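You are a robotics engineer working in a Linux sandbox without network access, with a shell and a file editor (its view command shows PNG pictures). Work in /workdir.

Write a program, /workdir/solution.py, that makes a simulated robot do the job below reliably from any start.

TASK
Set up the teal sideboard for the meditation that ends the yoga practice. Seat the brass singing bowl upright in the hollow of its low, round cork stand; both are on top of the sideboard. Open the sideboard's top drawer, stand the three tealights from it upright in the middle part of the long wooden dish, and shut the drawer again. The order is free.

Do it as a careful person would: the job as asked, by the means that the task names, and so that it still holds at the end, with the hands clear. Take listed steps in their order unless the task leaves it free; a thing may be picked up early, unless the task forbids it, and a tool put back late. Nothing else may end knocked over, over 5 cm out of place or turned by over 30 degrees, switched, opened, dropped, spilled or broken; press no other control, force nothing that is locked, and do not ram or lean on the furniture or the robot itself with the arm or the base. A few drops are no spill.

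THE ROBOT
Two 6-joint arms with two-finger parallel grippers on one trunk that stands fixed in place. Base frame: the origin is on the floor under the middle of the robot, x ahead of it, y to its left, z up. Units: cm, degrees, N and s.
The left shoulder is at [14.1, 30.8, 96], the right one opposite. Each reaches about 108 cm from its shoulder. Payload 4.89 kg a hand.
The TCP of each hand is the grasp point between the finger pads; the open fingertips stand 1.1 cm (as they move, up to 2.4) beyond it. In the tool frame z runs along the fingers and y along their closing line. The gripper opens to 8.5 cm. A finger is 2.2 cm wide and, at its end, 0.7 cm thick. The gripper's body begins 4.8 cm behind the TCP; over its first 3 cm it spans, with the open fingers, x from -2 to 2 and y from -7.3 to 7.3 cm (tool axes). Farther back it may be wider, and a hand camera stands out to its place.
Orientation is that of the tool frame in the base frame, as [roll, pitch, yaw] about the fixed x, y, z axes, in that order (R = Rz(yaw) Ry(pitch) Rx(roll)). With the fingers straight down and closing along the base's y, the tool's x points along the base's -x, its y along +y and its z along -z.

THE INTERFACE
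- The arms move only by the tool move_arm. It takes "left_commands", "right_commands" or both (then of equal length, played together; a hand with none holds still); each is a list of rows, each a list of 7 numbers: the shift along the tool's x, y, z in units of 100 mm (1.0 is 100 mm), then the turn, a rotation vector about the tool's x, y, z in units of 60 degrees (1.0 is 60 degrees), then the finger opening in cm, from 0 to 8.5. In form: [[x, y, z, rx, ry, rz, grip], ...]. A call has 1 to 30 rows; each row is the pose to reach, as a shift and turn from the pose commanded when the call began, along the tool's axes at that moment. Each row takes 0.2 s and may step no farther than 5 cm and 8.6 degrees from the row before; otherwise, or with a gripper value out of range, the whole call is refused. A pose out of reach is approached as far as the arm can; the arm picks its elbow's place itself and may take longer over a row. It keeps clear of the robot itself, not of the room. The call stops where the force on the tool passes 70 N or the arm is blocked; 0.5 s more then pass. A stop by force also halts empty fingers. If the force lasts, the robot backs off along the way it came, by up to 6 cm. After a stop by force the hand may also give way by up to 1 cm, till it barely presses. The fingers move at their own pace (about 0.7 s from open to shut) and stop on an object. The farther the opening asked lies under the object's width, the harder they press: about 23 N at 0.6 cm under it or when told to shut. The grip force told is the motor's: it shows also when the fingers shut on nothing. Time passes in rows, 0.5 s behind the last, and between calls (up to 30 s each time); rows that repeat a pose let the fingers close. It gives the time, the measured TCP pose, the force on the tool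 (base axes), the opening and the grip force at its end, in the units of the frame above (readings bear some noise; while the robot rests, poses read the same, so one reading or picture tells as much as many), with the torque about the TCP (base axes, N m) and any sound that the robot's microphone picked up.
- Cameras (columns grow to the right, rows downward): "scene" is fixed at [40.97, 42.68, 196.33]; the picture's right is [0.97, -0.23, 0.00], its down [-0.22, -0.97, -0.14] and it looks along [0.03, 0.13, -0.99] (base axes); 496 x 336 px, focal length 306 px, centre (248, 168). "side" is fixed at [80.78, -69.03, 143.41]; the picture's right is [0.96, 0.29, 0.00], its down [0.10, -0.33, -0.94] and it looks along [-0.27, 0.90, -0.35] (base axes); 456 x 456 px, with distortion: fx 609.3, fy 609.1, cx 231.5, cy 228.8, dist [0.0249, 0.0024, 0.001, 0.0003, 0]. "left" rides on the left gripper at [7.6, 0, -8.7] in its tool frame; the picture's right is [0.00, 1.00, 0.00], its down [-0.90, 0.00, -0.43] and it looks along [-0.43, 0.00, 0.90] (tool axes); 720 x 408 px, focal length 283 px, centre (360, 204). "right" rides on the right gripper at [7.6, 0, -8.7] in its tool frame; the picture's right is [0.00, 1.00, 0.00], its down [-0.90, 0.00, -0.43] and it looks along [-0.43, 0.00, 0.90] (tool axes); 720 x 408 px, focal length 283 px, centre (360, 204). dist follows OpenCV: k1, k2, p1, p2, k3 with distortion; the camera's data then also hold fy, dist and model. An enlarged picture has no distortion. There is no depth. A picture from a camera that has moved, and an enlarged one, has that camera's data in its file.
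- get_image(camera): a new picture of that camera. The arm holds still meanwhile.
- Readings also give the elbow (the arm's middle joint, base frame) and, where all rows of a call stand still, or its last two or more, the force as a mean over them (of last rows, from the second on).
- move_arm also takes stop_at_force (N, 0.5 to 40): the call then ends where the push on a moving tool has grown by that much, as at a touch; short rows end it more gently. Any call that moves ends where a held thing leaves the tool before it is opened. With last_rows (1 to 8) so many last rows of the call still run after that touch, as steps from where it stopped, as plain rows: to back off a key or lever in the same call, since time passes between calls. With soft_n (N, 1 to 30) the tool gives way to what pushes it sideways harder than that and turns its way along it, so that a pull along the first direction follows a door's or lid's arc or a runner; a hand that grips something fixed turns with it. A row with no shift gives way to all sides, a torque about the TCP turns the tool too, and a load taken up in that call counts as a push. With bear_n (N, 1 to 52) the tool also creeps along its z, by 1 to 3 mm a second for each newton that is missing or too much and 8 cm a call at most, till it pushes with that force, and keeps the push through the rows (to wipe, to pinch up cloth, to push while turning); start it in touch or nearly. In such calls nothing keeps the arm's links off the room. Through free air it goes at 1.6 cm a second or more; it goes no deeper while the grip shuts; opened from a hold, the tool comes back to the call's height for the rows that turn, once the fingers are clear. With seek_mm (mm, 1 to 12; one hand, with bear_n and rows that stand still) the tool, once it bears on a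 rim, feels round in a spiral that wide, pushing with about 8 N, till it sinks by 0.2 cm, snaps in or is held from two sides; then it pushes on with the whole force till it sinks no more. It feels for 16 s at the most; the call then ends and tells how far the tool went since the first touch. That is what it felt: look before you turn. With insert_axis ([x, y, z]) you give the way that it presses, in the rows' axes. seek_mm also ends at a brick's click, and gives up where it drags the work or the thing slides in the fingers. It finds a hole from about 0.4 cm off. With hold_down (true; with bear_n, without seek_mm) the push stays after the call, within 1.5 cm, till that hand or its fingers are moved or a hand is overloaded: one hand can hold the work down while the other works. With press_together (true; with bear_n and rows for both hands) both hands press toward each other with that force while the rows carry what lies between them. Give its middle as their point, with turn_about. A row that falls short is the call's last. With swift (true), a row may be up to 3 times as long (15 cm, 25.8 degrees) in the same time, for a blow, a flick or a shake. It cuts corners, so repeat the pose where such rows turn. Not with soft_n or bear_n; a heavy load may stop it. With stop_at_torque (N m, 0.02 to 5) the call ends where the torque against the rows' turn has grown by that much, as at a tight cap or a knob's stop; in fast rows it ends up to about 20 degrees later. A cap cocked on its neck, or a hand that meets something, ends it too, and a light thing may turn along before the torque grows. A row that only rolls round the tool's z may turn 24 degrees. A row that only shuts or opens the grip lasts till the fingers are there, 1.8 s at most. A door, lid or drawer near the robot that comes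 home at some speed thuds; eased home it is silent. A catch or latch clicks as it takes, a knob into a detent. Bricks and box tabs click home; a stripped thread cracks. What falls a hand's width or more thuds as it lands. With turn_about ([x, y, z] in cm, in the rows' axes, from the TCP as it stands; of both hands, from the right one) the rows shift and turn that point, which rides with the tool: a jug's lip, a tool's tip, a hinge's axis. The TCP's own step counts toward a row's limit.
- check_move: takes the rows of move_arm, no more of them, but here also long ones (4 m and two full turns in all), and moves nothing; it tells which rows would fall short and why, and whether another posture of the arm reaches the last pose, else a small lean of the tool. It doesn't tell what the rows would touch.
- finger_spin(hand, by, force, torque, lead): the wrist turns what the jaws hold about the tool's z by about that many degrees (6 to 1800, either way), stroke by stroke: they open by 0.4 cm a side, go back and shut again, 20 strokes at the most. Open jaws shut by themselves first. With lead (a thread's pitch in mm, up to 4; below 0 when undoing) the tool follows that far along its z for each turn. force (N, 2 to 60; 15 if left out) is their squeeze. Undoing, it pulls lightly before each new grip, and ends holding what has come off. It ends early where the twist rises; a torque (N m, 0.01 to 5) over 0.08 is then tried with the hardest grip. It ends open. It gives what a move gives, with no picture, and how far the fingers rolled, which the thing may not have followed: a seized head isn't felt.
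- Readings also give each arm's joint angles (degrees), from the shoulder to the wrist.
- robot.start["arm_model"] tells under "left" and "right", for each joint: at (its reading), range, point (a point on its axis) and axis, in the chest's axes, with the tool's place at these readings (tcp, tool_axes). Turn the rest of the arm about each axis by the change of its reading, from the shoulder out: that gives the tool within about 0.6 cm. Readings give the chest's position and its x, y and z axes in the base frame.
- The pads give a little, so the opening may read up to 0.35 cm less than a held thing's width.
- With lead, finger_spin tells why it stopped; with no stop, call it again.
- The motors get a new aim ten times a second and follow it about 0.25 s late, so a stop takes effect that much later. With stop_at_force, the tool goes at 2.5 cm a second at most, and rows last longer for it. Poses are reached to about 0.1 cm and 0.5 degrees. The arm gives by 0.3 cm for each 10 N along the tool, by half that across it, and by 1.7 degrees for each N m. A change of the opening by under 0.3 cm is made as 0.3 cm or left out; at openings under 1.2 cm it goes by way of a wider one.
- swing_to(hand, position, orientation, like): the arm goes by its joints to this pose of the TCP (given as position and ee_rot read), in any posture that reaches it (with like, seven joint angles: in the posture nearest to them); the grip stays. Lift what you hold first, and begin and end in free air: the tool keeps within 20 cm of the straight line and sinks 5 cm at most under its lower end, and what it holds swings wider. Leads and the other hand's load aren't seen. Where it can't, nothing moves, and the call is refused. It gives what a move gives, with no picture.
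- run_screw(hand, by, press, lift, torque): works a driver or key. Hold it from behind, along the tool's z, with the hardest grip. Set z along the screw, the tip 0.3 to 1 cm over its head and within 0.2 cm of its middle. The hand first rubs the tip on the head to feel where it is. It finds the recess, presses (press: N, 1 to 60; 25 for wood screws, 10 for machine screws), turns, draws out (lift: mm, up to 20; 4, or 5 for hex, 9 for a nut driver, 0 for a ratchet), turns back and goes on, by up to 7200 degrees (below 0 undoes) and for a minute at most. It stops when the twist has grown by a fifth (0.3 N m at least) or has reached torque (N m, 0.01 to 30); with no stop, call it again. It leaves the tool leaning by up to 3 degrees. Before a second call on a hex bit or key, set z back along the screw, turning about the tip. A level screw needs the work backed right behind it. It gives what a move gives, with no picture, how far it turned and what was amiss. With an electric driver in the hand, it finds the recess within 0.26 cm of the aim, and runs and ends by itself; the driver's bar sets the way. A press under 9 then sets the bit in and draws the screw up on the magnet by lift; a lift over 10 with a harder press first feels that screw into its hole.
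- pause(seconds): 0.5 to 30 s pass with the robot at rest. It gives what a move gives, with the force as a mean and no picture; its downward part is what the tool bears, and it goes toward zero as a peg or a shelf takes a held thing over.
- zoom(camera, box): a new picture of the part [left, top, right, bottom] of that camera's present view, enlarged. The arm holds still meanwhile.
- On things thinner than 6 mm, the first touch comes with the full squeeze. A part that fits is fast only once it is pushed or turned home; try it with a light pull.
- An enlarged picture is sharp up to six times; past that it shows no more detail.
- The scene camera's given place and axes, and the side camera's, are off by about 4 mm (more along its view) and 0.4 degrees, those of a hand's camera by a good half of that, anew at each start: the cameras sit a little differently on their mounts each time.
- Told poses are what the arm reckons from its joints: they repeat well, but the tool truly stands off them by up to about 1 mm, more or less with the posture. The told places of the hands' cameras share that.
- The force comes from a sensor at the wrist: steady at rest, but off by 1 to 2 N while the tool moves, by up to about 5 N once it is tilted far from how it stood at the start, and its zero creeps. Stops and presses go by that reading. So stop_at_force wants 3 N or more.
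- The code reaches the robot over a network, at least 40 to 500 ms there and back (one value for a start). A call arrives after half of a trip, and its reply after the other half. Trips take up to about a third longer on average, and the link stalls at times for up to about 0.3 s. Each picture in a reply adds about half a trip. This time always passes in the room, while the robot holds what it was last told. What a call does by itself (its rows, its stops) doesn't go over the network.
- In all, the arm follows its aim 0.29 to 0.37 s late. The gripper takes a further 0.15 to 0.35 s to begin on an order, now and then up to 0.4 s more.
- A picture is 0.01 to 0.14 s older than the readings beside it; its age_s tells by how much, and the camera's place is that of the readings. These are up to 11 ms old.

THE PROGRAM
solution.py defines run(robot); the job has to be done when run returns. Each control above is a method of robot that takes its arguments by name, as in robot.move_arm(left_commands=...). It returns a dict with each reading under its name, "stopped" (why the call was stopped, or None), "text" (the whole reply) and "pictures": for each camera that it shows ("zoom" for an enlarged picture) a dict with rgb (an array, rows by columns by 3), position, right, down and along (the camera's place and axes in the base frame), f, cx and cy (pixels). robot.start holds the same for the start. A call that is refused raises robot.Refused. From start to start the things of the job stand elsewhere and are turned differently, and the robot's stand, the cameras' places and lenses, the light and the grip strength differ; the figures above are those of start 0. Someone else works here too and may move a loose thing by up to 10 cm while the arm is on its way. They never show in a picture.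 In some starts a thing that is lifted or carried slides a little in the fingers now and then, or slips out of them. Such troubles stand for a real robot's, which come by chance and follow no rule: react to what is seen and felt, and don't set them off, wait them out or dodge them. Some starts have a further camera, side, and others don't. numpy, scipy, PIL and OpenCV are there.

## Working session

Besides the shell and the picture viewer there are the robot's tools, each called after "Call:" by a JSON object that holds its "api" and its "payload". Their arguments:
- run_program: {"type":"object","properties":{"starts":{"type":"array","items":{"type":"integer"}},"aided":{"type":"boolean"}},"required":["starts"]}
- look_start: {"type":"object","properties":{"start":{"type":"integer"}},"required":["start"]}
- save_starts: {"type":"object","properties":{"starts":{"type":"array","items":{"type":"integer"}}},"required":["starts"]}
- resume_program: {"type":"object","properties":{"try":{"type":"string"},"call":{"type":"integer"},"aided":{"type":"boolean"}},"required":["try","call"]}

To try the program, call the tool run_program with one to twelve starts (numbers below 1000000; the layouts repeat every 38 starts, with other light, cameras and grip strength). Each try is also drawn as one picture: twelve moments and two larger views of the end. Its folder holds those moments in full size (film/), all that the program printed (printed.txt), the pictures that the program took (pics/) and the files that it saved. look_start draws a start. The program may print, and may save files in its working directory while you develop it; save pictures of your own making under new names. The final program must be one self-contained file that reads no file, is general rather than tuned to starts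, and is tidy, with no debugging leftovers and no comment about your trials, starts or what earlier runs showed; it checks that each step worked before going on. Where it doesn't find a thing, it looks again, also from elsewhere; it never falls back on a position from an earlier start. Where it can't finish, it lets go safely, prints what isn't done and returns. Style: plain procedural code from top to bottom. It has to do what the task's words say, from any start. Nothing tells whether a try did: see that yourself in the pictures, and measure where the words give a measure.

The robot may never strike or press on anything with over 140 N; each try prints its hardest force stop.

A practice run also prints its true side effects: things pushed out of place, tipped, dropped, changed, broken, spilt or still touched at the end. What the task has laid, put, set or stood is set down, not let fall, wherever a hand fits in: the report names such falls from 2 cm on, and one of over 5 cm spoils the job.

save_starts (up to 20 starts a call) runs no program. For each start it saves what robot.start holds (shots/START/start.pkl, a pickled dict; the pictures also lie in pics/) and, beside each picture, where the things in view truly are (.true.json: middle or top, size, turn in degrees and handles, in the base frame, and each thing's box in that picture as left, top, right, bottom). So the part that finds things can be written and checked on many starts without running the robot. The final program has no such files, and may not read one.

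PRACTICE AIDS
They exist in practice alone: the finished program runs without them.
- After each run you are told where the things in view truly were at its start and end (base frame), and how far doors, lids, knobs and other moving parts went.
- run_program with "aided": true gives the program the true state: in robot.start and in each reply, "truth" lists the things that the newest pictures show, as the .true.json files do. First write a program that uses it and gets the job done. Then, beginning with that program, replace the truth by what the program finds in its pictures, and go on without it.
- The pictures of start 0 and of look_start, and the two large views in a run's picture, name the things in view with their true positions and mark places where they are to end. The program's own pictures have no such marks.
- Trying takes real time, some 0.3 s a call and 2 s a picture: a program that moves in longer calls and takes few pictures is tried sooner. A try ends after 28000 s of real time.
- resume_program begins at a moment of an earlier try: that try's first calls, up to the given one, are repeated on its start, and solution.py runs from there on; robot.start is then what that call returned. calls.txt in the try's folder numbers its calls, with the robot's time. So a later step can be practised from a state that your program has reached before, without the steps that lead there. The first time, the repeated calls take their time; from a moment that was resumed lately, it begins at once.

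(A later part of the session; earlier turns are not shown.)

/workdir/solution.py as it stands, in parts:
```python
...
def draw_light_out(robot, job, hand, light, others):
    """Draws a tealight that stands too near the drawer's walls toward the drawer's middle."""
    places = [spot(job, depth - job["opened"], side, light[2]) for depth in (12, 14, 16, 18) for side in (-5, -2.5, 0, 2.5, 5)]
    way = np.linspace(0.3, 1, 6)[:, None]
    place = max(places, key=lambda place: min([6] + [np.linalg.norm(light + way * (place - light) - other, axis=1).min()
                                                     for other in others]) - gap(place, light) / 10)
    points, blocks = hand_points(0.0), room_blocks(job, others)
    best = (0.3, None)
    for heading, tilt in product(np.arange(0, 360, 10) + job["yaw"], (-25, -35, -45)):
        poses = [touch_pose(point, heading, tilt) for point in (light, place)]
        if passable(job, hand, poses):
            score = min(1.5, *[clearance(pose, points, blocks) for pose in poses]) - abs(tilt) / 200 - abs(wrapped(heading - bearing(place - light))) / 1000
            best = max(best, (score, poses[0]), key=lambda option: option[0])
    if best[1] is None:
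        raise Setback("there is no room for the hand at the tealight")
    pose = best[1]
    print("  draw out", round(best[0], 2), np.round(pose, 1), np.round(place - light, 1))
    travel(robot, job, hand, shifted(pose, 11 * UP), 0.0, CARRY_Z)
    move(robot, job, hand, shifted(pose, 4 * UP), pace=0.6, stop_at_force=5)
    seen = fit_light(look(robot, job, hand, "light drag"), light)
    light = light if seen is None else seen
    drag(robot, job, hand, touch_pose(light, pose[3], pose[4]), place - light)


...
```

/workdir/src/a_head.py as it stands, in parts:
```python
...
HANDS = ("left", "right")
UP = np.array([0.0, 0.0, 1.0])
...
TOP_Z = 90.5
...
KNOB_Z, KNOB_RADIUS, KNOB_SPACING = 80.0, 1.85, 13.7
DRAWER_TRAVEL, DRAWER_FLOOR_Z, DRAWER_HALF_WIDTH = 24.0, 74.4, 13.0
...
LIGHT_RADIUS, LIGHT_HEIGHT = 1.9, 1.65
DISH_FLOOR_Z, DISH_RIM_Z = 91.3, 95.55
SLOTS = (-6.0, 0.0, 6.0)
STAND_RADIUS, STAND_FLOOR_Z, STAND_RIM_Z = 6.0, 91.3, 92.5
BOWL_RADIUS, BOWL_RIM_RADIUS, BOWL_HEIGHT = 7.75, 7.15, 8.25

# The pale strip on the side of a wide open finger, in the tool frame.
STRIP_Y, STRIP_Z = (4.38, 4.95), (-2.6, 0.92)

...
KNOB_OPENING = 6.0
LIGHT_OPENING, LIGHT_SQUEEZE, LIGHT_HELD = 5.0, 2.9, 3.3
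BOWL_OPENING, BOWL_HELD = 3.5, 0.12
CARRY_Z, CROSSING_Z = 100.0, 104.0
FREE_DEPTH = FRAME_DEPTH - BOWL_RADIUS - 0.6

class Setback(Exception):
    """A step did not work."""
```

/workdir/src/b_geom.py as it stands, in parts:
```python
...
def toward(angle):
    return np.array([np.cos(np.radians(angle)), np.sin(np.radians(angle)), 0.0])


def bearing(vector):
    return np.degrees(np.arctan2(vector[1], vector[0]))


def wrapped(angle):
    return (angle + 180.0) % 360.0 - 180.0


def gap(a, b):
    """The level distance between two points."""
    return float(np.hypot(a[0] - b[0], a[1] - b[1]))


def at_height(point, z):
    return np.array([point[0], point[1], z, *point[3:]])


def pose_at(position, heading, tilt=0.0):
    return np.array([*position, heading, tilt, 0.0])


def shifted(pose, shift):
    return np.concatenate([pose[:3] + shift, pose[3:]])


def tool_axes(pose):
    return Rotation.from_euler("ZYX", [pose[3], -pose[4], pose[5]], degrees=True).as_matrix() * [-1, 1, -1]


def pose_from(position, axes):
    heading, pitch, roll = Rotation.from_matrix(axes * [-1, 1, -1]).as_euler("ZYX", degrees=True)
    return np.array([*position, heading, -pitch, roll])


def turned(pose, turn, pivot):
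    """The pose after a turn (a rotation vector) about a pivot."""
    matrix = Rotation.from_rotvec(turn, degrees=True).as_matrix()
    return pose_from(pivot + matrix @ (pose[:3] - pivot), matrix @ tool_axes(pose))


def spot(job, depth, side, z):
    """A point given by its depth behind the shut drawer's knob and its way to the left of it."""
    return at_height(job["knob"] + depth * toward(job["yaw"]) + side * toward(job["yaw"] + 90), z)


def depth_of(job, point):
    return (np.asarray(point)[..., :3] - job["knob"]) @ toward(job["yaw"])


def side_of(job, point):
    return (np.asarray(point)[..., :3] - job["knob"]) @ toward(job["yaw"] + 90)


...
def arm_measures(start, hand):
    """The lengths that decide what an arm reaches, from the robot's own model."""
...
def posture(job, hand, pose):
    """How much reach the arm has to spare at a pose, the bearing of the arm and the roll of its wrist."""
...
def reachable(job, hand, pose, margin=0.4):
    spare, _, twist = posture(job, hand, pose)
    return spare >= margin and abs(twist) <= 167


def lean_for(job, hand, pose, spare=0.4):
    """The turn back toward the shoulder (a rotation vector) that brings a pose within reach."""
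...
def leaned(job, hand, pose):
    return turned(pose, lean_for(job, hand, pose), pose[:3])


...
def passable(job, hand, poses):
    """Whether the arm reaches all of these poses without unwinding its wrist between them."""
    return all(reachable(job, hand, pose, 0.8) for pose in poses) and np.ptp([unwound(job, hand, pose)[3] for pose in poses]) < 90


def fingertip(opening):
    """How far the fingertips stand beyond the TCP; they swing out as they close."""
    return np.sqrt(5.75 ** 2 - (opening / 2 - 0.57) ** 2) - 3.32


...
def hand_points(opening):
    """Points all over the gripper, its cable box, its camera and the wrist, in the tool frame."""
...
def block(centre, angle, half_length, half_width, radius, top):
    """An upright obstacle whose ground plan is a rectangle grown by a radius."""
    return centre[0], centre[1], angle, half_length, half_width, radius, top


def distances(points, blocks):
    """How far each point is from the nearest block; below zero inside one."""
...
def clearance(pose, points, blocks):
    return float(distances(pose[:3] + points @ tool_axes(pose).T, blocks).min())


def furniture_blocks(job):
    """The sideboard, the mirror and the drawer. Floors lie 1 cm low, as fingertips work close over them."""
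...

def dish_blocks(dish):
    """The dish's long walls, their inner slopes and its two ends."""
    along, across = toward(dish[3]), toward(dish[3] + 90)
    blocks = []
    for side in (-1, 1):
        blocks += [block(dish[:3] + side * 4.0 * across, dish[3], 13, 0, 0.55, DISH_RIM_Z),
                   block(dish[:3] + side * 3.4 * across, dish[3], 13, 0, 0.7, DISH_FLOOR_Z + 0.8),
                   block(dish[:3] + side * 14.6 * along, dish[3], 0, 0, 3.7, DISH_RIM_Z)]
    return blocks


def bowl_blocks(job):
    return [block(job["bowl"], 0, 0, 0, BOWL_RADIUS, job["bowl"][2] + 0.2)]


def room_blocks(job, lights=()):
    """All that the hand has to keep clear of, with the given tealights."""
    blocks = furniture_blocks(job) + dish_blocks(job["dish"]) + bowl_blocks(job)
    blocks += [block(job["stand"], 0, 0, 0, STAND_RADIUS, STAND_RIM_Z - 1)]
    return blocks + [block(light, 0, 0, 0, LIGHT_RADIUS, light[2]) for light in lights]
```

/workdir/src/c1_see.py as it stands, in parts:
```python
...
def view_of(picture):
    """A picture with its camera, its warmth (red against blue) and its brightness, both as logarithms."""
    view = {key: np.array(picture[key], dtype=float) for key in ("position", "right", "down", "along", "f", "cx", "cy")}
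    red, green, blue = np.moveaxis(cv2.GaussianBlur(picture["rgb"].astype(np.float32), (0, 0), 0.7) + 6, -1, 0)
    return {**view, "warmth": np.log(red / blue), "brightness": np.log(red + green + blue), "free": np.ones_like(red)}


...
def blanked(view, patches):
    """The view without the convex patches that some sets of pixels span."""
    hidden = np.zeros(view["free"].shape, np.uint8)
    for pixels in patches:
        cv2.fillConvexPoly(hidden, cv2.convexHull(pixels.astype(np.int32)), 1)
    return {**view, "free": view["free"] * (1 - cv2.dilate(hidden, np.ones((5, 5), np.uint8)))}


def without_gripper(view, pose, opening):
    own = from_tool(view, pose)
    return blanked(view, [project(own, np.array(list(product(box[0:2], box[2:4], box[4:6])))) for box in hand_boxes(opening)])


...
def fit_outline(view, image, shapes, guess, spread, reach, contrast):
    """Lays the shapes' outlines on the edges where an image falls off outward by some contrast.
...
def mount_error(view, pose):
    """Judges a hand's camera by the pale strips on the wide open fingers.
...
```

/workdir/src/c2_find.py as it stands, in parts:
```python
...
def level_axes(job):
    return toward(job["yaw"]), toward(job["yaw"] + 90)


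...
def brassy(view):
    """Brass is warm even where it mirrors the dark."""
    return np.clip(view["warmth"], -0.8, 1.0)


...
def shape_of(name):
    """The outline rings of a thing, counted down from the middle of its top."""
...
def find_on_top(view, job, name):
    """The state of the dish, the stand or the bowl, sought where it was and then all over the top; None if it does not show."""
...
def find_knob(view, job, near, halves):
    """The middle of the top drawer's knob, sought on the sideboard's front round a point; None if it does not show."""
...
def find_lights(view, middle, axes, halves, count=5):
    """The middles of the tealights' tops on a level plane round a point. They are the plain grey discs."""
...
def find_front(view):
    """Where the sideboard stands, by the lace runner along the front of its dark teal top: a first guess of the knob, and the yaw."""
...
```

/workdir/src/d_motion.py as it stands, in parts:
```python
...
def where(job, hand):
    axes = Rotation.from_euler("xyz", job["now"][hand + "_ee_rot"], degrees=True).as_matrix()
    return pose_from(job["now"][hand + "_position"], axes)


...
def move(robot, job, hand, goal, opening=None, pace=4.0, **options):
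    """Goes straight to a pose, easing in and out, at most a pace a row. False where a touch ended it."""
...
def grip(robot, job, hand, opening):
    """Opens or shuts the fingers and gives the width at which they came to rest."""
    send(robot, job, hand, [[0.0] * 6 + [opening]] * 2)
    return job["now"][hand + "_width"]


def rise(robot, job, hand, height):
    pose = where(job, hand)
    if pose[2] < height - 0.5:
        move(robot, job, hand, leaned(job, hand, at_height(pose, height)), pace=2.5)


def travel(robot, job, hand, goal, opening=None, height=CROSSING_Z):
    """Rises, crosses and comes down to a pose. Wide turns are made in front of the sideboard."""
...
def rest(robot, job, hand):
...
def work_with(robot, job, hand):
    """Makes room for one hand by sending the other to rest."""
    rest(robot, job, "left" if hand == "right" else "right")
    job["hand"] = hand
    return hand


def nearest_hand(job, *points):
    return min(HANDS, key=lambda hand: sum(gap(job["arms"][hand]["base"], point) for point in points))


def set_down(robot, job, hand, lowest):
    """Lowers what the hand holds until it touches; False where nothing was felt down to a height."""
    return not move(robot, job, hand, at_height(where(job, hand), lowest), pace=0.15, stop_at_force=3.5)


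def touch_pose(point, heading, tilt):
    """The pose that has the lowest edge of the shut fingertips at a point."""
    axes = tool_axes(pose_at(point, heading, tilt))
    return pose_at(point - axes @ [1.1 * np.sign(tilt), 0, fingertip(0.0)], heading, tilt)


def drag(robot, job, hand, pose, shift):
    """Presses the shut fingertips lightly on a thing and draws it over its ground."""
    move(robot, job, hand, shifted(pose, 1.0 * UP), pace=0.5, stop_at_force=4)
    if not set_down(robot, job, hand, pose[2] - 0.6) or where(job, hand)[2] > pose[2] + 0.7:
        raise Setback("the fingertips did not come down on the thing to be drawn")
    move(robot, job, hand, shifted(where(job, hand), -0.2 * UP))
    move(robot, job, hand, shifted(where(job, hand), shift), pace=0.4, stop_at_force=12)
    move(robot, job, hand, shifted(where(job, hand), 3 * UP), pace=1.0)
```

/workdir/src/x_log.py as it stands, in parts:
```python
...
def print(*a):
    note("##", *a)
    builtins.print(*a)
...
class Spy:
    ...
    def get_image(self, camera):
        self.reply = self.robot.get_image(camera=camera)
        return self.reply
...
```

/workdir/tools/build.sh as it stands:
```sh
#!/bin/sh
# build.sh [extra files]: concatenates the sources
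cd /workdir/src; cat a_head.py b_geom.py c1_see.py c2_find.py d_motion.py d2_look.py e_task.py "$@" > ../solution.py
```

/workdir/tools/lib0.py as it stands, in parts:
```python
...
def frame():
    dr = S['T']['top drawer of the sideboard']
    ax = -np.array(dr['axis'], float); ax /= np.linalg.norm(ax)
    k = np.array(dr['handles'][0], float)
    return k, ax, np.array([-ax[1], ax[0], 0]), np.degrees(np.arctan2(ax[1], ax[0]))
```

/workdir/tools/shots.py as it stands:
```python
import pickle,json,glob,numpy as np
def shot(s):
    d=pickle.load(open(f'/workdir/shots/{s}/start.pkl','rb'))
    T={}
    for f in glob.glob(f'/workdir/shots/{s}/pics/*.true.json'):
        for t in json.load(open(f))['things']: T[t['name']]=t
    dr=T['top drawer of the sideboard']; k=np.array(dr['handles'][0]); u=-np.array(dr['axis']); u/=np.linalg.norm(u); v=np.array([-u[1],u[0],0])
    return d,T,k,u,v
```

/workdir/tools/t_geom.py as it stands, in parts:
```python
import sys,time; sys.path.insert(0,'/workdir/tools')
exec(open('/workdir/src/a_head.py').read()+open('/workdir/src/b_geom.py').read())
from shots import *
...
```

```bash
cd /workdir; cat > src/d2_look.py <<'E'


# ---------------------------------------------------------------- looking

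def look(robot, job, hand):
    """What a hand's camera shows now, with its mount and its colour cast corrected and its own gripper blanked."""
    view, pose, width = view_of(robot.get_image(camera=hand)["pictures"][hand]), where(job, hand), job["now"][hand + "_width"]
    if job["mounts"][hand][2] < 0.7 and width > 8.3:
        job["mounts"][hand] = mount_error(view, pose)
    offset, grey, share = job["mounts"][hand]
    if share > 0.5:
        view["position"] += tool_axes(pose) @ offset
        view["warmth"] -= grey
    return without_gripper(view, pose, width)


def overview(robot, job, hand, side):
    """A look at the sideboard's top from high over its front edge."""
    travel(robot, job, hand, leaned(job, hand, pose_at(spot(job, 0, side, OVERVIEW_Z), job["yaw"], 18)), None if job["held"] else 8.5)
    return look(robot, job, hand)


def locate(robot, job, hand, name, view):
    """Notes where the dish, the stand or the bowl is, by a view or else by overviews. Gives the view that showed it."""
    for side in (None, *OVERVIEW_SIDES):
        view = view if side is None else overview(robot, job, hand, side)
        state = find_on_top(view, job, name)
        if state is not None:
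            job[name] = state
            return view
    raise Setback(f"the {name} is not to be seen")


def confirm(robot, job, hand, name, tolerance):
    """Looks afresh at a thing that the hand is about to work on; it has to be near its known place."""
    known, view = job[name], look(robot, job, hand)
    if locate(robot, job, hand, name, view) is not view or gap(known, job[name]) > tolerance:
        raise Setback(f"the {name} is not where it was")


def survey(robot, job):
    """Finds the sideboard's front and the things on its top."""
    _, job["knob"], job["yaw"] = find_front(view_of(robot.get_image(camera="scene")["pictures"]["scene"]))
    hand = work_with(robot, job, nearest_hand(job, spot(job, 0, 25, 0)))
    for side in (OVERVIEW_SIDES[0], *OVERVIEW_SIDES):
        guess, view = job["knob"], overview(robot, job, hand, side)
        score, knob, yaw = find_front(view)
        if score > 0.02:
            job["knob"], job["yaw"] = knob, yaw
            if gap(guess, knob) < 8:
                for name in ("dish", "bowl", "stand"):
                    locate(robot, job, hand, name, view)
                return
    raise Setback("the sideboard is not to be seen")
E
cat > src/e_task.py <<'E'


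# ---------------------------------------------------------------- the drawer

def drawer_hand(job):
    """The hand that can draw the knob all the way without folding its arm against the trunk."""
    wrist = spot(job, -DRAWER_TRAVEL - 15, 0, 0)
    return min(HANDS, key=lambda hand: abs(gap(job["arms"][hand]["base"], wrist) - 50))


def knob_pose(job, back=0.0):
    return backed(pose_at(spot(job, -job["opened"] - 0.5, 0, KNOB_Z), job["yaw"], 38), back)


def locate_knob(robot, job):
    hand = work_with(robot, job, drawer_hand(job))
    guess = job["knob"]
    for side, breadth in ((0, 8), (15, 25), (-15, 25)):
        travel(robot, job, hand, pose_at(spot(job, -20, side, CROSSING_Z), job["yaw"], 35), 8.5)
        knob = find_knob(look(robot, job, hand), job, guess, (breadth, 4))
        if knob is not None:
            job["knob"] = knob
            travel(robot, job, hand, knob_pose(job, 8), KNOB_OPENING)
            knob = find_knob(look(robot, job, hand), job, knob, (2, 2))
        job["knob"] = guess if knob is None else knob
        if knob is not None:
            return
    raise Setback("the top drawer's knob is not to be seen")


def slide_drawer(robot, job, opened):
    """Takes the knob, eases the drawer out or home until it meets its stop, and sees where it stands."""
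    hand = work_with(robot, job, drawer_hand(job))
    if np.linalg.norm(where(job, hand)[:3] - knob_pose(job, 8)[:3]) > 3:
        travel(robot, job, hand, knob_pose(job, 8), KNOB_OPENING)
    move(robot, job, hand, knob_pose(job, 4), KNOB_OPENING)
    move(robot, job, hand, knob_pose(job), pace=0.4, stop_at_force=6)
    if abs(grip(robot, job, hand, 0.0) - 2 * KNOB_RADIUS) < 0.5:
        begin, way = where(job, hand), opened - job["opened"]
        pull = -np.sign(way) * toward(job["yaw"])
        if move(robot, job, hand, shifted(begin, max(abs(way) - 1.5, 0) * pull), pace=1.1, stop_at_force=20, soft_n=4):
            move(robot, job, hand, shifted(where(job, hand), 3 * pull), pace=0.2, stop_at_force=8)
        job["opened"] += depth_of(job, begin) - depth_of(job, where(job, hand))
    grip(robot, job, hand, KNOB_OPENING)
    move(robot, job, hand, backed(where(job, hand), 8), pace=2)
    knob = find_knob(look(robot, job, hand), job, spot(job, -job["opened"], 0, KNOB_Z), (3, 4))
    if knob is not None:
        if depth_of(job, knob) < -0.8 * DRAWER_TRAVEL:
            job["yaw"] += wrapped(bearing(job["knob"] - knob) - job["yaw"])
        job["opened"] = -depth_of(job, knob)
    if abs(job["opened"] - opened) > (1.5 if opened else 0.5):
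        raise Setback(f"the drawer stands {job['opened']:.1f} cm open")


def open_drawer(robot, job):
    slide_drawer(robot, job, DRAWER_TRAVEL)


def shut_drawer(robot, job):
    slide_drawer(robot, job, 0.0)


# ---------------------------------------------------------------- the tealights

def dish_axes(job):
    return toward(job["dish"][3]), toward(job["dish"][3] + 90)


def dish_point(job, along, across=0.0):
    """The middle of the top of a tealight that stands in the dish."""
    return at_height(job["dish"][:3] + np.array([along, across]) @ dish_axes(job), DISH_FLOOR_Z + LIGHT_HEIGHT)


def in_slot(place):
    return min(abs(place[0] - slot) for slot in SLOTS) < 1.3 and abs(place[1]) < 0.9


def lights_stood(job):
    return sum(in_slot(place) for place in job["in dish"])


def look_into_dish(robot, job, hand, expected):
    """Notes the tealights in the dish, along and across it. Looks again from elsewhere where fewer show than expected."""
    job["in dish"] = []
    for side in (None, side_of(job, job["dish"])):
        view = locate(robot, job, hand, "dish", look(robot, job, hand) if side is None else overview(robot, job, hand, side))
        lights = find_lights(view, dish_point(job, 0), dish_axes(job), (14, 2.5))
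        if len(lights) > len(job["in dish"]):
            job["in dish"] = [dish_axes(job) @ (light - job["dish"][:3]) for light in lights]
        if len(job["in dish"]) >= expected:
            return


def loose_lights(robot, job, hand):
    """Tealights that are still to be stood: those astray in the dish, else those in the drawer, else any on the top."""
    lights = [dish_point(job, *place) for place in job["in dish"] if not in_slot(place)]
    for depth, tilt in ((-12, -25), (-18, 15)):
        if not lights:
            travel(robot, job, hand, pose_at(spot(job, depth, 0, CARRY_Z), job["yaw"], tilt), 8.5, CARRY_Z)
            middle = spot(job, 17.5 - job["opened"], 0, DRAWER_FLOOR_Z + LIGHT_HEIGHT)
            lights = find_lights(look(robot, job, hand), middle, level_axes(job), (12, DRAWER_HALF_WIDTH - 1))
    for side in (5, 20):
        if not lights:
            lights = find_lights(overview(robot, job, hand, side), spot(job, 17, 10, TOP_Z + LIGHT_HEIGHT), level_axes(job), (16, 22), 10)
            lights = [light for light in lights if distances(light, [dish_block(job["dish"])]) > 0]
    return lights


def light_pose(light, heading, tilt):
    """The grasp of a tealight, given by the middle of its top, with the fingertips just off the ground."""
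    along = tool_axes(pose_at(light, heading, tilt))[:, 2]
    tip_height = 0.25 + 1.1 * abs(np.sin(np.radians(tilt)))
    tip = light + (1.1 - LIGHT_HEIGHT) * UP + along * (1.1 - tip_height) / -along[2]
    return pose_at(tip - fingertip(2 * LIGHT_RADIUS) * along, heading, tilt)


def slot_pose(job, hand, along, tilt, offset):
    """The pose that stands a held tealight in the dish, fingers closing along it, and the lean that its reach asks for."""
    point, options = dish_point(job, along), []
    for turn in (90, -90):
        pose = pose_at(point, job["dish"][3] + turn, tilt)
        pose = shifted(pose, -tool_axes(pose) @ offset)
        lean = lean_for(job, hand, shifted(pose, 2 * UP), 0.6)
        pose = turned(pose, lean, point - LIGHT_HEIGHT * UP)
        twist = abs(posture(job, hand, pose)[2])
        options.append((np.linalg.norm(lean) + (twist / 200 if twist < 165 else 90), pose))
    return min(options, key=lambda option: option[0])[::-1]


def free_slot(job):
    """The place along the dish's middle part that is farthest from the tealights already stood."""
    stood = [place[0] for place in job["in dish"] if in_slot(place)]
    return max(np.linspace(SLOTS[0], SLOTS[-1], 61), key=lambda along: min([abs(along - other) for other in stood], default=0))


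def best_grasp(job, hand, light, others, tilts):
    """The roomiest grasp of a tealight that keeps it in the camera's sight, and how much room that leaves."""
    points = np.vstack([hand_points(LIGHT_OPENING), np.linspace(0.2, 0.9, 8)[:, None] * CAMERA])
    blocks, best = room_blocks(job, others), (-np.inf, -np.inf, None)
    for heading, tilt in product(np.arange(0, 360, 10) + job["yaw"], tilts):
        pose = light_pose(light, heading, tilt)
        if reachable(job, hand, pose, 1.0):
            room = clearance(pose, points, blocks)
            score = min(room, 1.0) - abs(tilt) / 200 - abs(posture(job, hand, pose)[2]) / 2000
            if score > best[0]:
                best = (score, room, pose)
    return best[1:]


def light_near(robot, job, hand, light, tolerance):
    """Looks afresh at a tealight that the hand is about to work on; it has to be near its known place."""
    seen = find_lights(look(robot, job, hand), light, level_axes(job), (1.5, 1.5), 1)
    if not seen or gap(seen[0], light) > tolerance:
        raise Setback("the tealight is not where it was")
    return seen[0]


def draw_light_out(robot, job, hand, light, others):
    """Draws a tealight that stands too near the drawer's walls toward the drawer's middle."""
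    places = [spot(job, depth - job["opened"], side, light[2]) for depth in (11.5, 13.5, 15.5) for side in (-4, -2, 0, 2, 4)]
    way, points, blocks = np.linspace(0.3, 1, 6)[:, None], hand_points(0.0), room_blocks(job, others)
    best = (-np.inf, None, None)
    for place, heading, tilt in product(places, np.arange(0, 360, 15) + job["yaw"], (-45, -35, -25, 25, 35)):
        crowding = max([0.0] + [5 - np.linalg.norm(light + way * (place - light) - other, axis=1).min() for other in others])
        merit = -crowding - abs(gap(place, light) - 4) / 8 - abs(tilt) / 200 - abs(wrapped(heading - bearing(place - light))) / 1000
        poses = [touch_pose(point, heading, tilt) for point in (light, place)]
        if merit + 1.2 > best[0] and passable(job, hand, poses):
            room = min(1.2, *[clearance(pose, points, blocks) for pose in poses])
            if room > 0.3 and room + merit > best[0]:
                best = (room + merit, poses[0], place)
    _, pose, place = best
    if pose is None:
        raise Setback("there is no room for the hand at the tealight")
    travel(robot, job, hand, shifted(pose, 14 * UP), LIGHT_OPENING, CARRY_Z)
    light = light_near(robot, job, hand, light, 1.0)
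    drag(robot, job, hand, touch_pose(light, pose[3], pose[4]), place - light)


def take_light(robot, job, hand, light, pose):
    """Picks a tealight up and gives the middle of its top in the tool frame."""
    travel(robot, job, hand, shifted(pose, 10 * UP), LIGHT_OPENING, CARRY_Z)
    move(robot, job, hand, shifted(pose, 3.5 * UP), pace=0.6, stop_at_force=5)
    light = light_near(robot, job, hand, light, 1.0)
    pose = light_pose(light, pose[3], pose[4])
    move(robot, job, hand, shifted(pose, 2.5 * UP), stop_at_force=5)
    if not move(robot, job, hand, pose, pace=0.25, stop_at_force=4) and where(job, hand)[2] > pose[2] + 0.5:
        raise Setback("the hand met something on its way to the tealight")
    light_near(robot, job, hand, light, 0.5)
    if grip(robot, job, hand, LIGHT_SQUEEZE) < LIGHT_HELD:
        raise Setback("the fingers missed the tealight")
    job["held"], job["back"] = "light", where(job, hand)
    return tool_axes(pose).T @ (light - job["back"][:3])


def lower_into_dish(robot, job, hand, tilt, offset):
    """Brings the held tealight down on the dish's floor; False where the dish had moved or something else was felt."""
    travel(robot, job, hand, leaned(job, hand, at_height(slot_pose(job, hand, 0, tilt, offset)[0], CROSSING_Z)), height=CARRY_Z)
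    locate(robot, job, hand, "dish", look(robot, job, hand))
    goal, _ = slot_pose(job, hand, free_slot(job), tilt, offset)
    travel(robot, job, hand, leaned(job, hand, shifted(goal, 6 * UP)), height=CARRY_Z)
    if not move(robot, job, hand, shifted(goal, 2 * UP), pace=0.5, stop_at_force=4):
        return False
    seen = find_on_top(look(robot, job, hand), job, "dish")
    if seen is None or np.any(np.abs(dish_axes(job) @ (seen - job["dish"])[:3]) > (1.5, 0.6)):
        return False
    return set_down(robot, job, hand, goal[2] - 0.7) and where(job, hand)[2] < goal[2] + 1.4


def stand_one_light(robot, job):
    """Carries a tealight to the dish or, where none can be grasped, draws one clear of the drawer's walls."""
    hand = work_with(robot, job, nearest_hand(job, spot(job, -12, 0, 0), job["dish"]))
    lights = loose_lights(robot, job, hand)
    if not lights:
        look_into_dish(robot, job, hand, 3)
        raise Setback("no further tealight is to be seen")
    leans = {tilt: slot_pose(job, hand, free_slot(job), tilt, UP)[1] for tilt in range(-15, 16, 5)}
    tilts = [tilt for tilt, lean in leans.items() if lean < min(leans.values()) + 2]
    stood = [dish_point(job, *place) for place in job["in dish"] if in_slot(place)]
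    others = [stood + [other for other in lights if other is not light] for light in lights]
    grasps = [best_grasp(job, hand, light, near, tilts) for light, near in zip(lights, others)]
    choice = int(np.argmax([room for room, _ in grasps]))
    light, (room, pose) = lights[choice], grasps[choice]
    awkward, job["tried"] = job["tried"] is not None and gap(job["tried"], light) < 1, light
    if light[2] < TOP_Z and (room < 0.7 or awkward):
        job["tried"] = None
        return draw_light_out(robot, job, hand, light, others[choice])
    if room < -0.2:
        raise Setback("there is no room for the hand at the tealight")
    job["in dish"] = [place for place in job["in dish"] if gap(dish_point(job, *place), light) > 1]
    offset = take_light(robot, job, hand, light, pose)
    rise(robot, job, hand, CARRY_Z)
    if light[2] < TOP_Z:
        move(robot, job, hand, pose_at(spot(job, -8, 0, CARRY_Z), slot_pose(job, hand, 0, pose[4], offset)[0][3], pose[4]))
    for _ in range(3):
        if lower_into_dish(robot, job, hand, pose[4], offset):
            release(robot, job, hand)
            return look_into_dish(robot, job, hand, len(job["in dish"]) + 1)
        if not holding(job, hand):
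            raise Setback("the tealight has left the fingers")
    raise Setback("the tealight does not come down in the dish")


def stand_lights(robot, job):
    for _ in range(8):
        if lights_stood(job) < 3:
            stand_one_light(robot, job)


# ---------------------------------------------------------------- the bowl

def rim_pose(bowl, heading, tilt):
    """The grasp of the bowl's wall, given the middle of its rim."""
    axes = tool_axes(pose_at(bowl[:3], heading, tilt))
    return pose_at(bowl[:3] + BOWL_WALL_RADIUS * axes[:, 1] - 1.7 * UP - 0.53 * axes[:, 2], heading, tilt)


def seat_of(job):
    """The middle of the seated bowl's rim."""
    return at_height(job["stand"][:3], STAND_FLOOR_Z + BOWL_HEIGHT)


def far_stance(job, hand, poses_at, opening, blocks):
    """A heading and tilt that lean the hand away from the mirror and suit all of a step's poses."""
    points = hand_points(opening)
    for turn, tilt in sorted(product(range(-50, 51, 5), range(-20, -46, -5)), key=lambda s: abs(s[0]) / 2 + abs(s[1] + 30)):
        heading = job["yaw"] + 145 + turn
        poses = poses_at(heading, tilt)
        if passable(job, hand, poses) and all(clearance(pose, points, blocks) > 1.0 for pose in poses):
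            return heading, tilt
    raise Setback("the place is out of reach")


def stand_shift(job):
    return -max(depth_of(job, job["stand"]) - FREE_DEPTH + 0.25, 0) * toward(job["yaw"])


def stand_poses(job, heading, tilt):
    """From where the hand sees the stand, where it touches it, and where it leaves it."""
    touch = touch_pose(job["stand"][:3] - toward(job["yaw"]), heading, tilt)
    return [pose_at(at_height(job["stand"][:3] + 8 * toward(heading), CROSSING_Z), heading, tilt),
            touch, at_height(touch, CROSSING_Z), shifted(touch, stand_shift(job))]


def ready_stand(robot, job, hand):
    """The mirror's frame hangs too low for the seated bowl, so a stand close under it is drawn out a little."""
    for _ in range(5):
        stance = far_stance(job, hand, lambda heading, tilt: stand_poses(job, heading, tilt), 0.0,
                            furniture_blocks(job) + dish_blocks(job["dish"]) + bowl_blocks(job))
        travel(robot, job, hand, stand_poses(job, *stance)[0], 8.5)
        confirm(robot, job, hand, "stand", 4.0)
        if depth_of(job, job["stand"]) < FREE_DEPTH + 0.1:
            return
        touch, shift = stand_poses(job, *stance)[1], stand_shift(job)
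        move(robot, job, hand, at_height(touch, CROSSING_Z - 3), 0.0)
        drag(robot, job, hand, touch, shift)
        job["stand"] = shifted(job["stand"], shift)
    raise Setback("the stand stays under the mirror's frame")


def take_bowl(robot, job, hand):
    """Pinches the bowl's wall and lifts it clear of the mirror's frame. Gives the middle of its rim from the TCP."""
    heading, tilt = far_stance(job, hand, lambda heading, tilt: [rim_pose(shifted(rim, lift * UP), heading, tilt)
                                                                 for rim in (job["bowl"], seat_of(job)) for lift in (0, 7)],
                               BOWL_OPENING, furniture_blocks(job) + dish_blocks(job["dish"]))
    travel(robot, job, hand, shifted(rim_pose(job["bowl"], heading, tilt), 9 * UP), BOWL_OPENING)
    for height, tolerance in ((4.5, 3.0), (0.0, 1.0)):
        confirm(robot, job, hand, "bowl", tolerance)
        rim, pose = job["bowl"][:3], rim_pose(job["bowl"], heading, tilt)
        move(robot, job, hand, at_height(pose, where(job, hand)[2]))
        if not move(robot, job, hand, shifted(pose, height * UP), pace=0.4, stop_at_force=4):
            raise Setback("the hand met something on its way to the bowl")
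    seen = find_on_top(look(robot, job, hand), job, "bowl")
    if seen is None or gap(seen, rim) > 0.8:
        raise Setback("the bowl is not between the fingers")
    if grip(robot, job, hand, 0.0) < BOWL_HELD:
        raise Setback("the fingers missed the bowl")
    job["held"], job["back"] = "bowl", pose
    way = depth_of(job, rim) - (FREE_DEPTH - 1.0)
    if way > 0 and gap(rim, job["stand"]) > STAND_RADIUS:
        move(robot, job, hand, shifted(pose, 0.3 * UP))
        job["back"] = shifted(pose, -way * toward(job["yaw"]))
        move(robot, job, hand, shifted(job["back"], 0.3 * UP), pace=0.5, stop_at_force=8)
    if not move(robot, job, hand, at_height(where(job, hand), pose[2] + 6.5), pace=0.5, stop_at_force=12):
        raise Setback("the bowl does not lift freely")
    return rim - pose[:3]


def seat_bowl(robot, job):
    hand = work_with(robot, job, nearest_hand(job, job["bowl"], job["stand"]))
    if gap(job["bowl"], job["stand"]) > BOWL_RADIUS + STAND_RADIUS - 3:
        ready_stand(robot, job, hand)
    to_rim = take_bowl(robot, job, hand)
    aside = at_height(job["stand"][:3] + 16 * toward(job["yaw"] + 100), TOP_Z + BOWL_HEIGHT)
    back = np.concatenate([aside - to_rim, where(job, hand)[3:]])
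    move(robot, job, hand, shifted(back, 6.5 * UP), pace=1.5)
    job["back"] = back
    view, expected = look(robot, job, hand), [*(where(job, hand)[:3] + to_rim), 0, 0, 0]
    job["bowl"], _, share = fit_outline(view, brassy(view), [shape_of("bowl")], expected, [0.3, 0.3, 0.1, 0, 0.5, 0.5], 15, 0.12)
    if share > 0.5:
        to_rim = job["bowl"][:3] - where(job, hand)[:3]
    stand = find_on_top(view, job, "stand")
    job["bowl"] = np.array([*aside, 0, 0, 0])
    if stand is None:
        raise Setback("the stand is not where it was")
    job["stand"] = stand
    if depth_of(job, stand) > FREE_DEPTH + 0.45:
        raise Setback("the stand is too close to the mirror's frame")
    goal = np.concatenate([seat_of(job) - to_rim, back[3:]])
    move(robot, job, hand, shifted(goal, 5.7 * UP - 1.5 * toward(job["yaw"])), pace=1.5)
    if not move(robot, job, hand, shifted(goal, 2.0 * UP), pace=0.4, stop_at_force=4) or not set_down(robot, job, hand, goal[2] - 1.2):
        raise Setback("the bowl does not come down in the stand")
    print("bowl touch", np.round(where(job, hand) - goal, 2))
    job["bowl"] = np.array([*seat_of(job), 0, 0, 0])
    release(robot, job, hand)
    rise(robot, job, hand, goal[2] + 9)
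    locate(robot, job, hand, "bowl", look(robot, job, hand))


# ---------------------------------------------------------------- the whole job

def let_go(robot, job):
    """Puts back what the working hand holds, opens it and takes it clear."""
    hand = job["hand"]
    if holding(job, hand):
        try:
            height = CARRY_Z if job["held"] == "light" else job["back"][2] + 6.5
            if gap(where(job, hand), job["back"]) > 0.5:
                travel(robot, job, hand, at_height(job["back"], height), height=height)
        except (Setback, robot.Refused):
            pass
        set_down(robot, job, hand, min(where(job, hand)[2], job["back"][2] + 2) - 3.5)
    release(robot, job, hand)


def attempt(robot, job, step, tries):
    for _ in range(tries):
        try:
            step(robot, job)
            return True
        except (Setback, robot.Refused) as trouble:
            print(f"Setback: {trouble}.")
        try:
            let_go(robot, job)
        except (Setback, robot.Refused) as trouble:
            print(f"Setback: {trouble}.")
    return False


def run(robot):
    job = {"now": robot.start, "arms": {hand: arm_measures(robot.start, hand) for hand in HANDS}, "opening": dict.fromkeys(HANDS, 8.5),
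           "hand": "left", "held": None, "opened": 0.0, "in dish": [], "tried": None}
    job["mounts"] = {hand: mount_error(view_of(robot.start["pictures"][hand]), where(job, hand)) for hand in HANDS}
    if attempt(robot, job, survey, 2) and attempt(robot, job, locate_knob, 2):
        if attempt(robot, job, open_drawer, 3):
            attempt(robot, job, stand_lights, 6)
        attempt(robot, job, shut_drawer, 3)
        attempt(robot, job, seat_bowl, 5)
        view = overview(robot, job, "left", 20)
    for hand in HANDS:
        rest(robot, job, hand)
E
python3 - <<'E'
s=open('src/a_head.py').read()
s=s.replace("BOWL_RADIUS, BOWL_RIM_RADIUS, BOWL_HEIGHT = 7.75, 7.15, 8.25","BOWL_RADIUS, BOWL_WALL_RADIUS, BOWL_HEIGHT = 7.75, 7.3, 8.2")
s=s.replace("# The pale strip on the side of a wide open finger, in the tool frame.\n","# The hand's camera and the pale strip on the side of a wide open finger, in the tool frame.\nCAMERA = np.array([7.6, 0.0, -8.7])\n")
s=s.replace("CARRY_Z, CROSSING_Z = 100.0, 104.0\n","CARRY_Z, CROSSING_Z, OVERVIEW_Z = 100.0, 104.0, 130.0\nOVERVIEW_SIDES = (20, 35, 5)\n")
open('src/a_head.py','w').write(s)
s=open('src/b_geom.py').read()
s=s.replace('''def pose_from(''','''def backed(pose, way):
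    return shifted(pose, -way * tool_axes(pose)[:, 2])


def pose_from(''')
s=s.replace('''def dish_blocks(dish):''','''def dish_block(dish):
    return block(dish, dish[3], 13.6, 0, 4.6, DISH_RIM_Z)


def dish_blocks(dish):''')
open('src/b_geom.py','w').write(s)
s=open('src/d_motion.py').read()
s=s.replace('''    """Presses the shut fingertips lightly on a thing and draws it over its ground."""
''','''    """Presses the shut fingertips lightly on a thing and draws it over its ground."""
    move(robot, job, hand, at_height(pose, where(job, hand)[2]), 0.0)
''')
s=s.replace('''def touch_pose(''','''def holding(job, hand):
    return job["held"] is not None and job["now"][hand + "_width"] > (LIGHT_HELD if job["held"] == "light" else BOWL_HELD)


def release(robot, job, hand):
    """Opens the fingers no wider than they must, and takes the hand out from under the top and up."""
    opening = BOWL_OPENING if job["held"] == "bowl" else LIGHT_OPENING - 0.3
    if job["opening"][hand] < 3:
        grip(robot, job, hand, opening)
    job["held"], pose = None, where(job, hand)
    if pose[2] < TOP_Z and depth_of(job, pose) > -3:
        move(robot, job, hand, shifted(pose, -(depth_of(job, pose) + 4) * toward(job["yaw"])), pace=1.0)
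    move(robot, job, hand, shifted(where(job, hand), 2 * UP), pace=1.0)
    rise(robot, job, hand, CROSSING_Z)


def touch_pose(''')
open('src/d_motion.py','w').write(s)
E
cat > tools/t_map.py <<'E'
import sys; sys.path.insert(0,'/workdir/tools')
exec(''.join(open('/workdir/src/'+f).read() for f in ('a_head.py','b_geom.py','c1_see.py','c2_find.py','d_motion.py','d2_look.py','e_task.py')))
from shots import *
def job_of(s):
    d,T,k,u,v=shot(s)
    return dict(arms={h:arm_measures(d,h) for h in HANDS},knob=k,yaw=bearing(u),opened=24.,dish=np.array([*T['long dish']['top'][:2],DISH_RIM_Z,T['long dish']['yaw'],0,0]),
      stand=np.array([*T['bowl ring']['top'][:2],92.5,0,0,0]),bowl=np.array([*T['singing bowl']['centre'][:2],98.7,0,0,0]),**{'in dish':[]})
def row(a):
    s,dep=a; job=job_of(s); hand=nearest_hand(job,spot(job,-12,0,0),job['dish'])
    leans={t:slot_pose(job,hand,-6,t,UP)[1] for t in range(-15,16,5)}; tilts=[t for t,l in leans.items() if l<min(leans.values())+2]
    return '%4.1f '%dep+' '.join('%4.1f'%min(best_grasp(job,hand,spot(job,dep-24,sd,76.05),[],tilts)[0],9) for sd in(-11,-9.5,-8,-6.5,-5,-2.5,0,5,8,11))+' '+str(tilts[::len(tilts)-1 or 1])
if __name__=='__main__':
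    from multiprocessing import Pool
    for s in eval(sys.argv[1]): print(s); print('\n'.join(Pool(2).map(row,[(s,d) for d in(6.6,8,9.5,11,13,15,17,19,21,23)])))
E
time OMP_NUM_THREADS=1 python3 tools/t_map.py "[1,18]"
```

```text
1
 6.6 -0.5 -0.5 -0.5 -0.4  0.1  0.1  0.1  0.1 -0.3 -0.5 [-15, 15]
 8.0 -0.5 -0.5 -0.3  0.3  0.7  1.0  1.0  1.0 -0.3 -0.5 [-15, 15]
 9.5 -0.5 -0.5  0.4  1.1  1.4  1.4  1.4  1.4  0.4 -0.4 [-15, 15]
11.0 -0.2  0.3  1.1  1.1  1.1  1.3  1.3  1.3  1.1 -0.2 [-15, 15]
13.0  0.8  1.3  1.1  1.1  1.4  1.1  1.4  1.4  1.1  0.8 [-15, 15]
15.0  0.8  1.3  1.2  1.4  1.1  1.1  1.1  1.1  1.2  0.8 [-15, 15]
17.0  0.3  1.1  1.1  1.4  1.1  1.4  1.4  1.2  1.1  0.3 [-15, 15]
19.0 -0.4 -0.2  0.6  1.1  1.1  1.1  1.1  1.1  0.6 -0.4 [-15, 15]
21.0 -0.5 -0.5 -0.3 -0.1  0.2  0.2  0.2  0.2 -0.3 -0.5 [-15, 15]
23.0 -1.8 -1.8 -1.8 -1.8 -1.8 -1.8 -1.8 -1.8 -1.8 -1.8 [-15, 15]
18
 6.6 -0.5 -0.5 -0.5 -0.4  0.1  0.1  0.1  0.1 -0.3 -0.5 [-15, 15]
 8.0 -0.5 -0.5 -0.3  0.3  0.7  1.0  1.0  1.0 -0.3 -0.5 [-15, 15]
 9.5 -0.5 -0.5  0.4  1.1  1.4  1.4  1.4  1.4  0.4 -0.4 [-15, 15]
11.0 -0.2  0.3  1.1  1.1  1.1  1.3  1.3  1.3  1.1 -0.2 [-15, 15]
13.0  0.8  1.3  1.1  1.1  1.4  1.1  1.4  1.4  1.1  0.8 [-15, 15]
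15.0  0.8  1.3  1.2  1.4  1.1  1.1  1.1  1.1  1.2  0.1 [-15, 15]
17.0  0.3  1.1  1.1  1.4  1.1  1.4  1.4  1.1  1.0 -0.4 [-15, 15]
19.0 -0.4 -0.2  0.6  1.1  1.1  1.1  1.1  0.1 -0.4 -0.4 [-15, 15]
21.0 -0.5 -0.5 -0.3 -0.1  0.2  0.2  0.2 -1.7 -2.4 -1.2 [-15, 15]
23.0 -1.8 -1.8 -1.8 -1.8 -1.8 -1.8 -1.8 -2.7 -3.1 -2.5 [-15, 15]
real	0m27.681s
user	0m45.487s
sys	0m0.124s
```

```bash
cd /workdir; python3 - <<'E'
s=open('src/e_task.py').read()
s=s.replace('''    travel(robot, job, hand, shifted(pose, 14 * UP), LIGHT_OPENING, CARRY_Z)
    light = light_near(robot, job, hand, light, 1.0)
    drag(robot, job, hand, touch_pose(light, pose[3], pose[4]), place - light)
''','''    travel(robot, job, hand, shifted(pose, 11 * UP), 0.0, CARRY_Z)
    drag(robot, job, hand, pose, place - light)
''')
s=s.replace('''        touch, shift = stand_poses(job, *stance)[1], stand_shift(job)
        move(robot, job, hand, at_height(touch, CROSSING_Z - 3), 0.0)
        drag(robot, job, hand, touch, shift)
        job["stand"] = shifted(job["stand"], shift)
''','''        drag(robot, job, hand, stand_poses(job, *stance)[1], stand_shift(job))
        job["stand"] = shifted(job["stand"], stand_shift(job))
''')
s=s.replace('''def far_stance(''','''def beside_stand(job):
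    """The middle of the bowl's rim at a place from which the hand's camera sees all of the stand."""
    return at_height(job["stand"][:3] + 16 * toward(job["yaw"] + 100), TOP_Z + BOWL_HEIGHT)


def bowl_lift(job):
    """The bowl is carried just over the stand's rim, and higher only where the dish is in its way."""
    path = np.vstack([np.linspace(end, beside_stand(job), 12) for end in (job["bowl"][:3], seat_of(job))])
    return 3.3 if distances(path * [1, 1, 0], [dish_block(job["dish"])]).min() > BOWL_RADIUS - 1 else 6.5


def far_stance(''')
s=s.replace('''    """Pinches the bowl's wall and lifts it clear of the mirror's frame. Gives the middle of its rim from the TCP."""''','''    """Pinches the bowl's wall and draws it from under the mirror's frame. Gives the middle of its rim from the TCP."""''')
s=s.replace('''    if not move(robot, job, hand, at_height(where(job, hand), pose[2] + 6.5), pace=0.5, stop_at_force=12):
        raise Setback("the bowl does not lift freely")
    return rim - pose[:3]
''','''    return rim - pose[:3]
''')
a=s.index('    aside = at_height(job["stand"][:3] + 16'); b=s.index('    view, expected = look')
s=s[:a]+'''    aside, lift = beside_stand(job), bowl_lift(job)
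    if not move(robot, job, hand, at_height(where(job, hand), aside[2] - to_rim[2] + lift), pace=0.5, stop_at_force=12):
        raise Setback("the bowl does not lift freely")
    back = np.concatenate([aside - to_rim, job["back"][3:]])
    move(robot, job, hand, shifted(back, lift * UP), pace=1.2)
    job["back"] = back
'''+s[b:]
s=s.replace('''    move(robot, job, hand, shifted(goal, 5.7 * UP - 1.5 * toward(job["yaw"])), pace=1.5)
    if not move(robot, job, hand, shifted(goal, 2.0 * UP), pace=0.4, stop_at_force=4) or''','''    move(robot, job, hand, at_height(shifted(goal, -1.5 * toward(job["yaw"])), where(job, hand)[2]), pace=1.2)
    if not move(robot, job, hand, shifted(goal, 2.3 * UP), pace=0.3, stop_at_force=5) or''')
s=s.replace('''job["back"][2] + 6.5''','''max(where(job, hand)[2], job["back"][2] + 3.3)''')
s=s.replace("seat_bowl, 5)","seat_bowl, 6)")
open('src/e_task.py','w').write(s)
E
tools/build.sh x_log.py; python3 -c "
import os; os.chdir('/tmp'); exec(open('/workdir/solution.py').read())"
```

```text
(no output)
```

Call:
{"api": "run_program", "payload": {"starts": [0,7], "aided": true}}

```text
start 0: the program ran to its end; ended at 409 s after 158 calls; force stops 0; side effects: none; picture: runs/021_start0/film.png
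truly, at the start (base frame, cm): singing bowl middle [44.5, 81.3, 94.7], turned -45.0 degrees; bowl ring top [67.7, 75.8, 91.3], turned 18.0 degrees; top drawer of the sideboard middle [69.3, 48.2, 78.3], slid to 0.0 (shut 0.0, open 24.0); long dish top [62.0, 55.7, 91.3], turned -45.0 degrees; long wooden dish middle [62.0, 55.7, 93.0], turned -45.0 degrees
truly, at the end (base frame, cm): singing bowl middle [64.4, 72.6, 95.7], turned -47.0 degrees; bowl ring top [64.4, 72.6, 91.3], turned 17.0 degrees; top drawer of the sideboard middle [69.3, 48.2, 78.3], slid to 0.0 (shut 0.0, open 24.0); tealight middle [66.1, 51.5, 92.1], turned -84.0 degrees; long dish top [62.0, 55.7, 91.3], turned -45.0 degrees; tealight middle [57.6, 59.9, 92.1], turned 57.0 degrees; long wooden dish middle [62.0, 55.7, 93.0], turned -45.0 degrees
truly, parts that move: top drawer of the sideboard slides from 0 (shut) to 240 (open) mm: 0 at the start, 0 to 240 on the way, 0 at the end; second drawer of the sideboard slides from 0 (shut) to 240 (open) mm: 0 at the start, 0 to 0 on the way, 0 at the end; middle drawer of the sideboard slides from 0 (shut) to 240 (open) mm: 0 at the start, 0 to 0 on the way, 0 at the end; left glass door of the sideboard turns from 0 (shut) to 105 (open) degrees: 0 at the start, 0 to 0 on the way, 0 at the end
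Setback: there is no room for the hand at the tealight.
Setback: there is no room for the hand at the tealight.
Setback: there is no room for the hand at the tealight.
Setback: there is no room for the hand at the tealight.
Setback: there is no room for the hand at the tealight.
Setback: there is no room for the hand at the tealight.
bowl touch [-1.0000e-02  3.0000e-02  1.0900e+00 -3.6013e+02  0.0000e+00  1.0000e-01]

start 7: the program ran to its end; ended at 342 s after 141 calls; force stops 0; side effects: none; picture: runs/021_start7/film.png
truly, at the start (base frame, cm): singing bowl middle [79.0, 26.0, 94.7], turned -90.0 degrees; bowl ring top [87.5, 7.9, 91.3], turned 34.0 degrees; top drawer of the sideboard middle [73.1, -15.0, 78.3], slid to 0.0 (shut 0.0, open 24.0); long dish top [73.2, -4.5, 91.3], turned -90.0 degrees; lace runner middle [64.8, -17.3, 90.5], its own corners [[60.4, 36.9, 90.6], [59.9, -71.0, 90.6], [68.4, -71.5, 90.6], [68.8, 36.5, 90.6]], 100% lying open; round white shell middle [72.0, -39.8, 99.9], turned -165.0 degrees
truly, at the end (base frame, cm): singing bowl middle [86.4, 7.9, 95.7], turned -85.0 degrees; bowl ring top [86.5, 7.9, 91.3], turned 34.0 degrees; top drawer of the sideboard middle [73.1, -15.0, 78.3], slid to 0.0 (shut 0.0, open 24.0); tealight middle [73.2, 1.4, 92.1], turned 35.0 degrees; long dish top [73.2, -4.5, 91.3], turned -90.0 degrees; tealight middle [73.0, -4.5, 92.1], turned -53.0 degrees; tealight middle [73.2, -10.5, 92.1], turned 117.0 degrees; white conch shell middle [72.7, -60.3, 96.8], turned -145.0 degrees; carved stopper middle [85.0, 75.0, 102.1], turned -90.0 degrees; ink flower tile middle [76.6, 44.5, 98.7], turned -122.0 degrees; cork lid middle [87.5, 46.0, 126.6], turned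 -90.0 degrees; round white shell middle [72.0, -39.8, 99.9], turned -165.0 degrees; blue speckled glass ball middle [87.5, 46.0, 133.9], turned -90.0 degrees
truly, parts that move: top drawer of the sideboard slides from 0 (shut) to 240 (open) mm: 0 at the start, 0 to 240 on the way, 0 at the end; second drawer of the sideboard slides from 0 (shut) to 240 (open) mm: 0 at the start, 0 to 0 on the way, 0 at the end; middle drawer of the sideboard slides from 0 (shut) to 240 (open) mm: 0 at the start, 0 to 0 on the way, 0 at the end; left glass door of the sideboard turns from 0 (shut) to 105 (open) degrees: 0 at the start, 0 to 0 on the way, 0 at the end; right glass door of the sideboard turns from 0 (shut) to 105 (open) degrees: 0 at the start, 0 to 0 on the way, 0 at the end
bowl touch [0.1  0.05 0.98 0.2  0.1  0.1 ]
```

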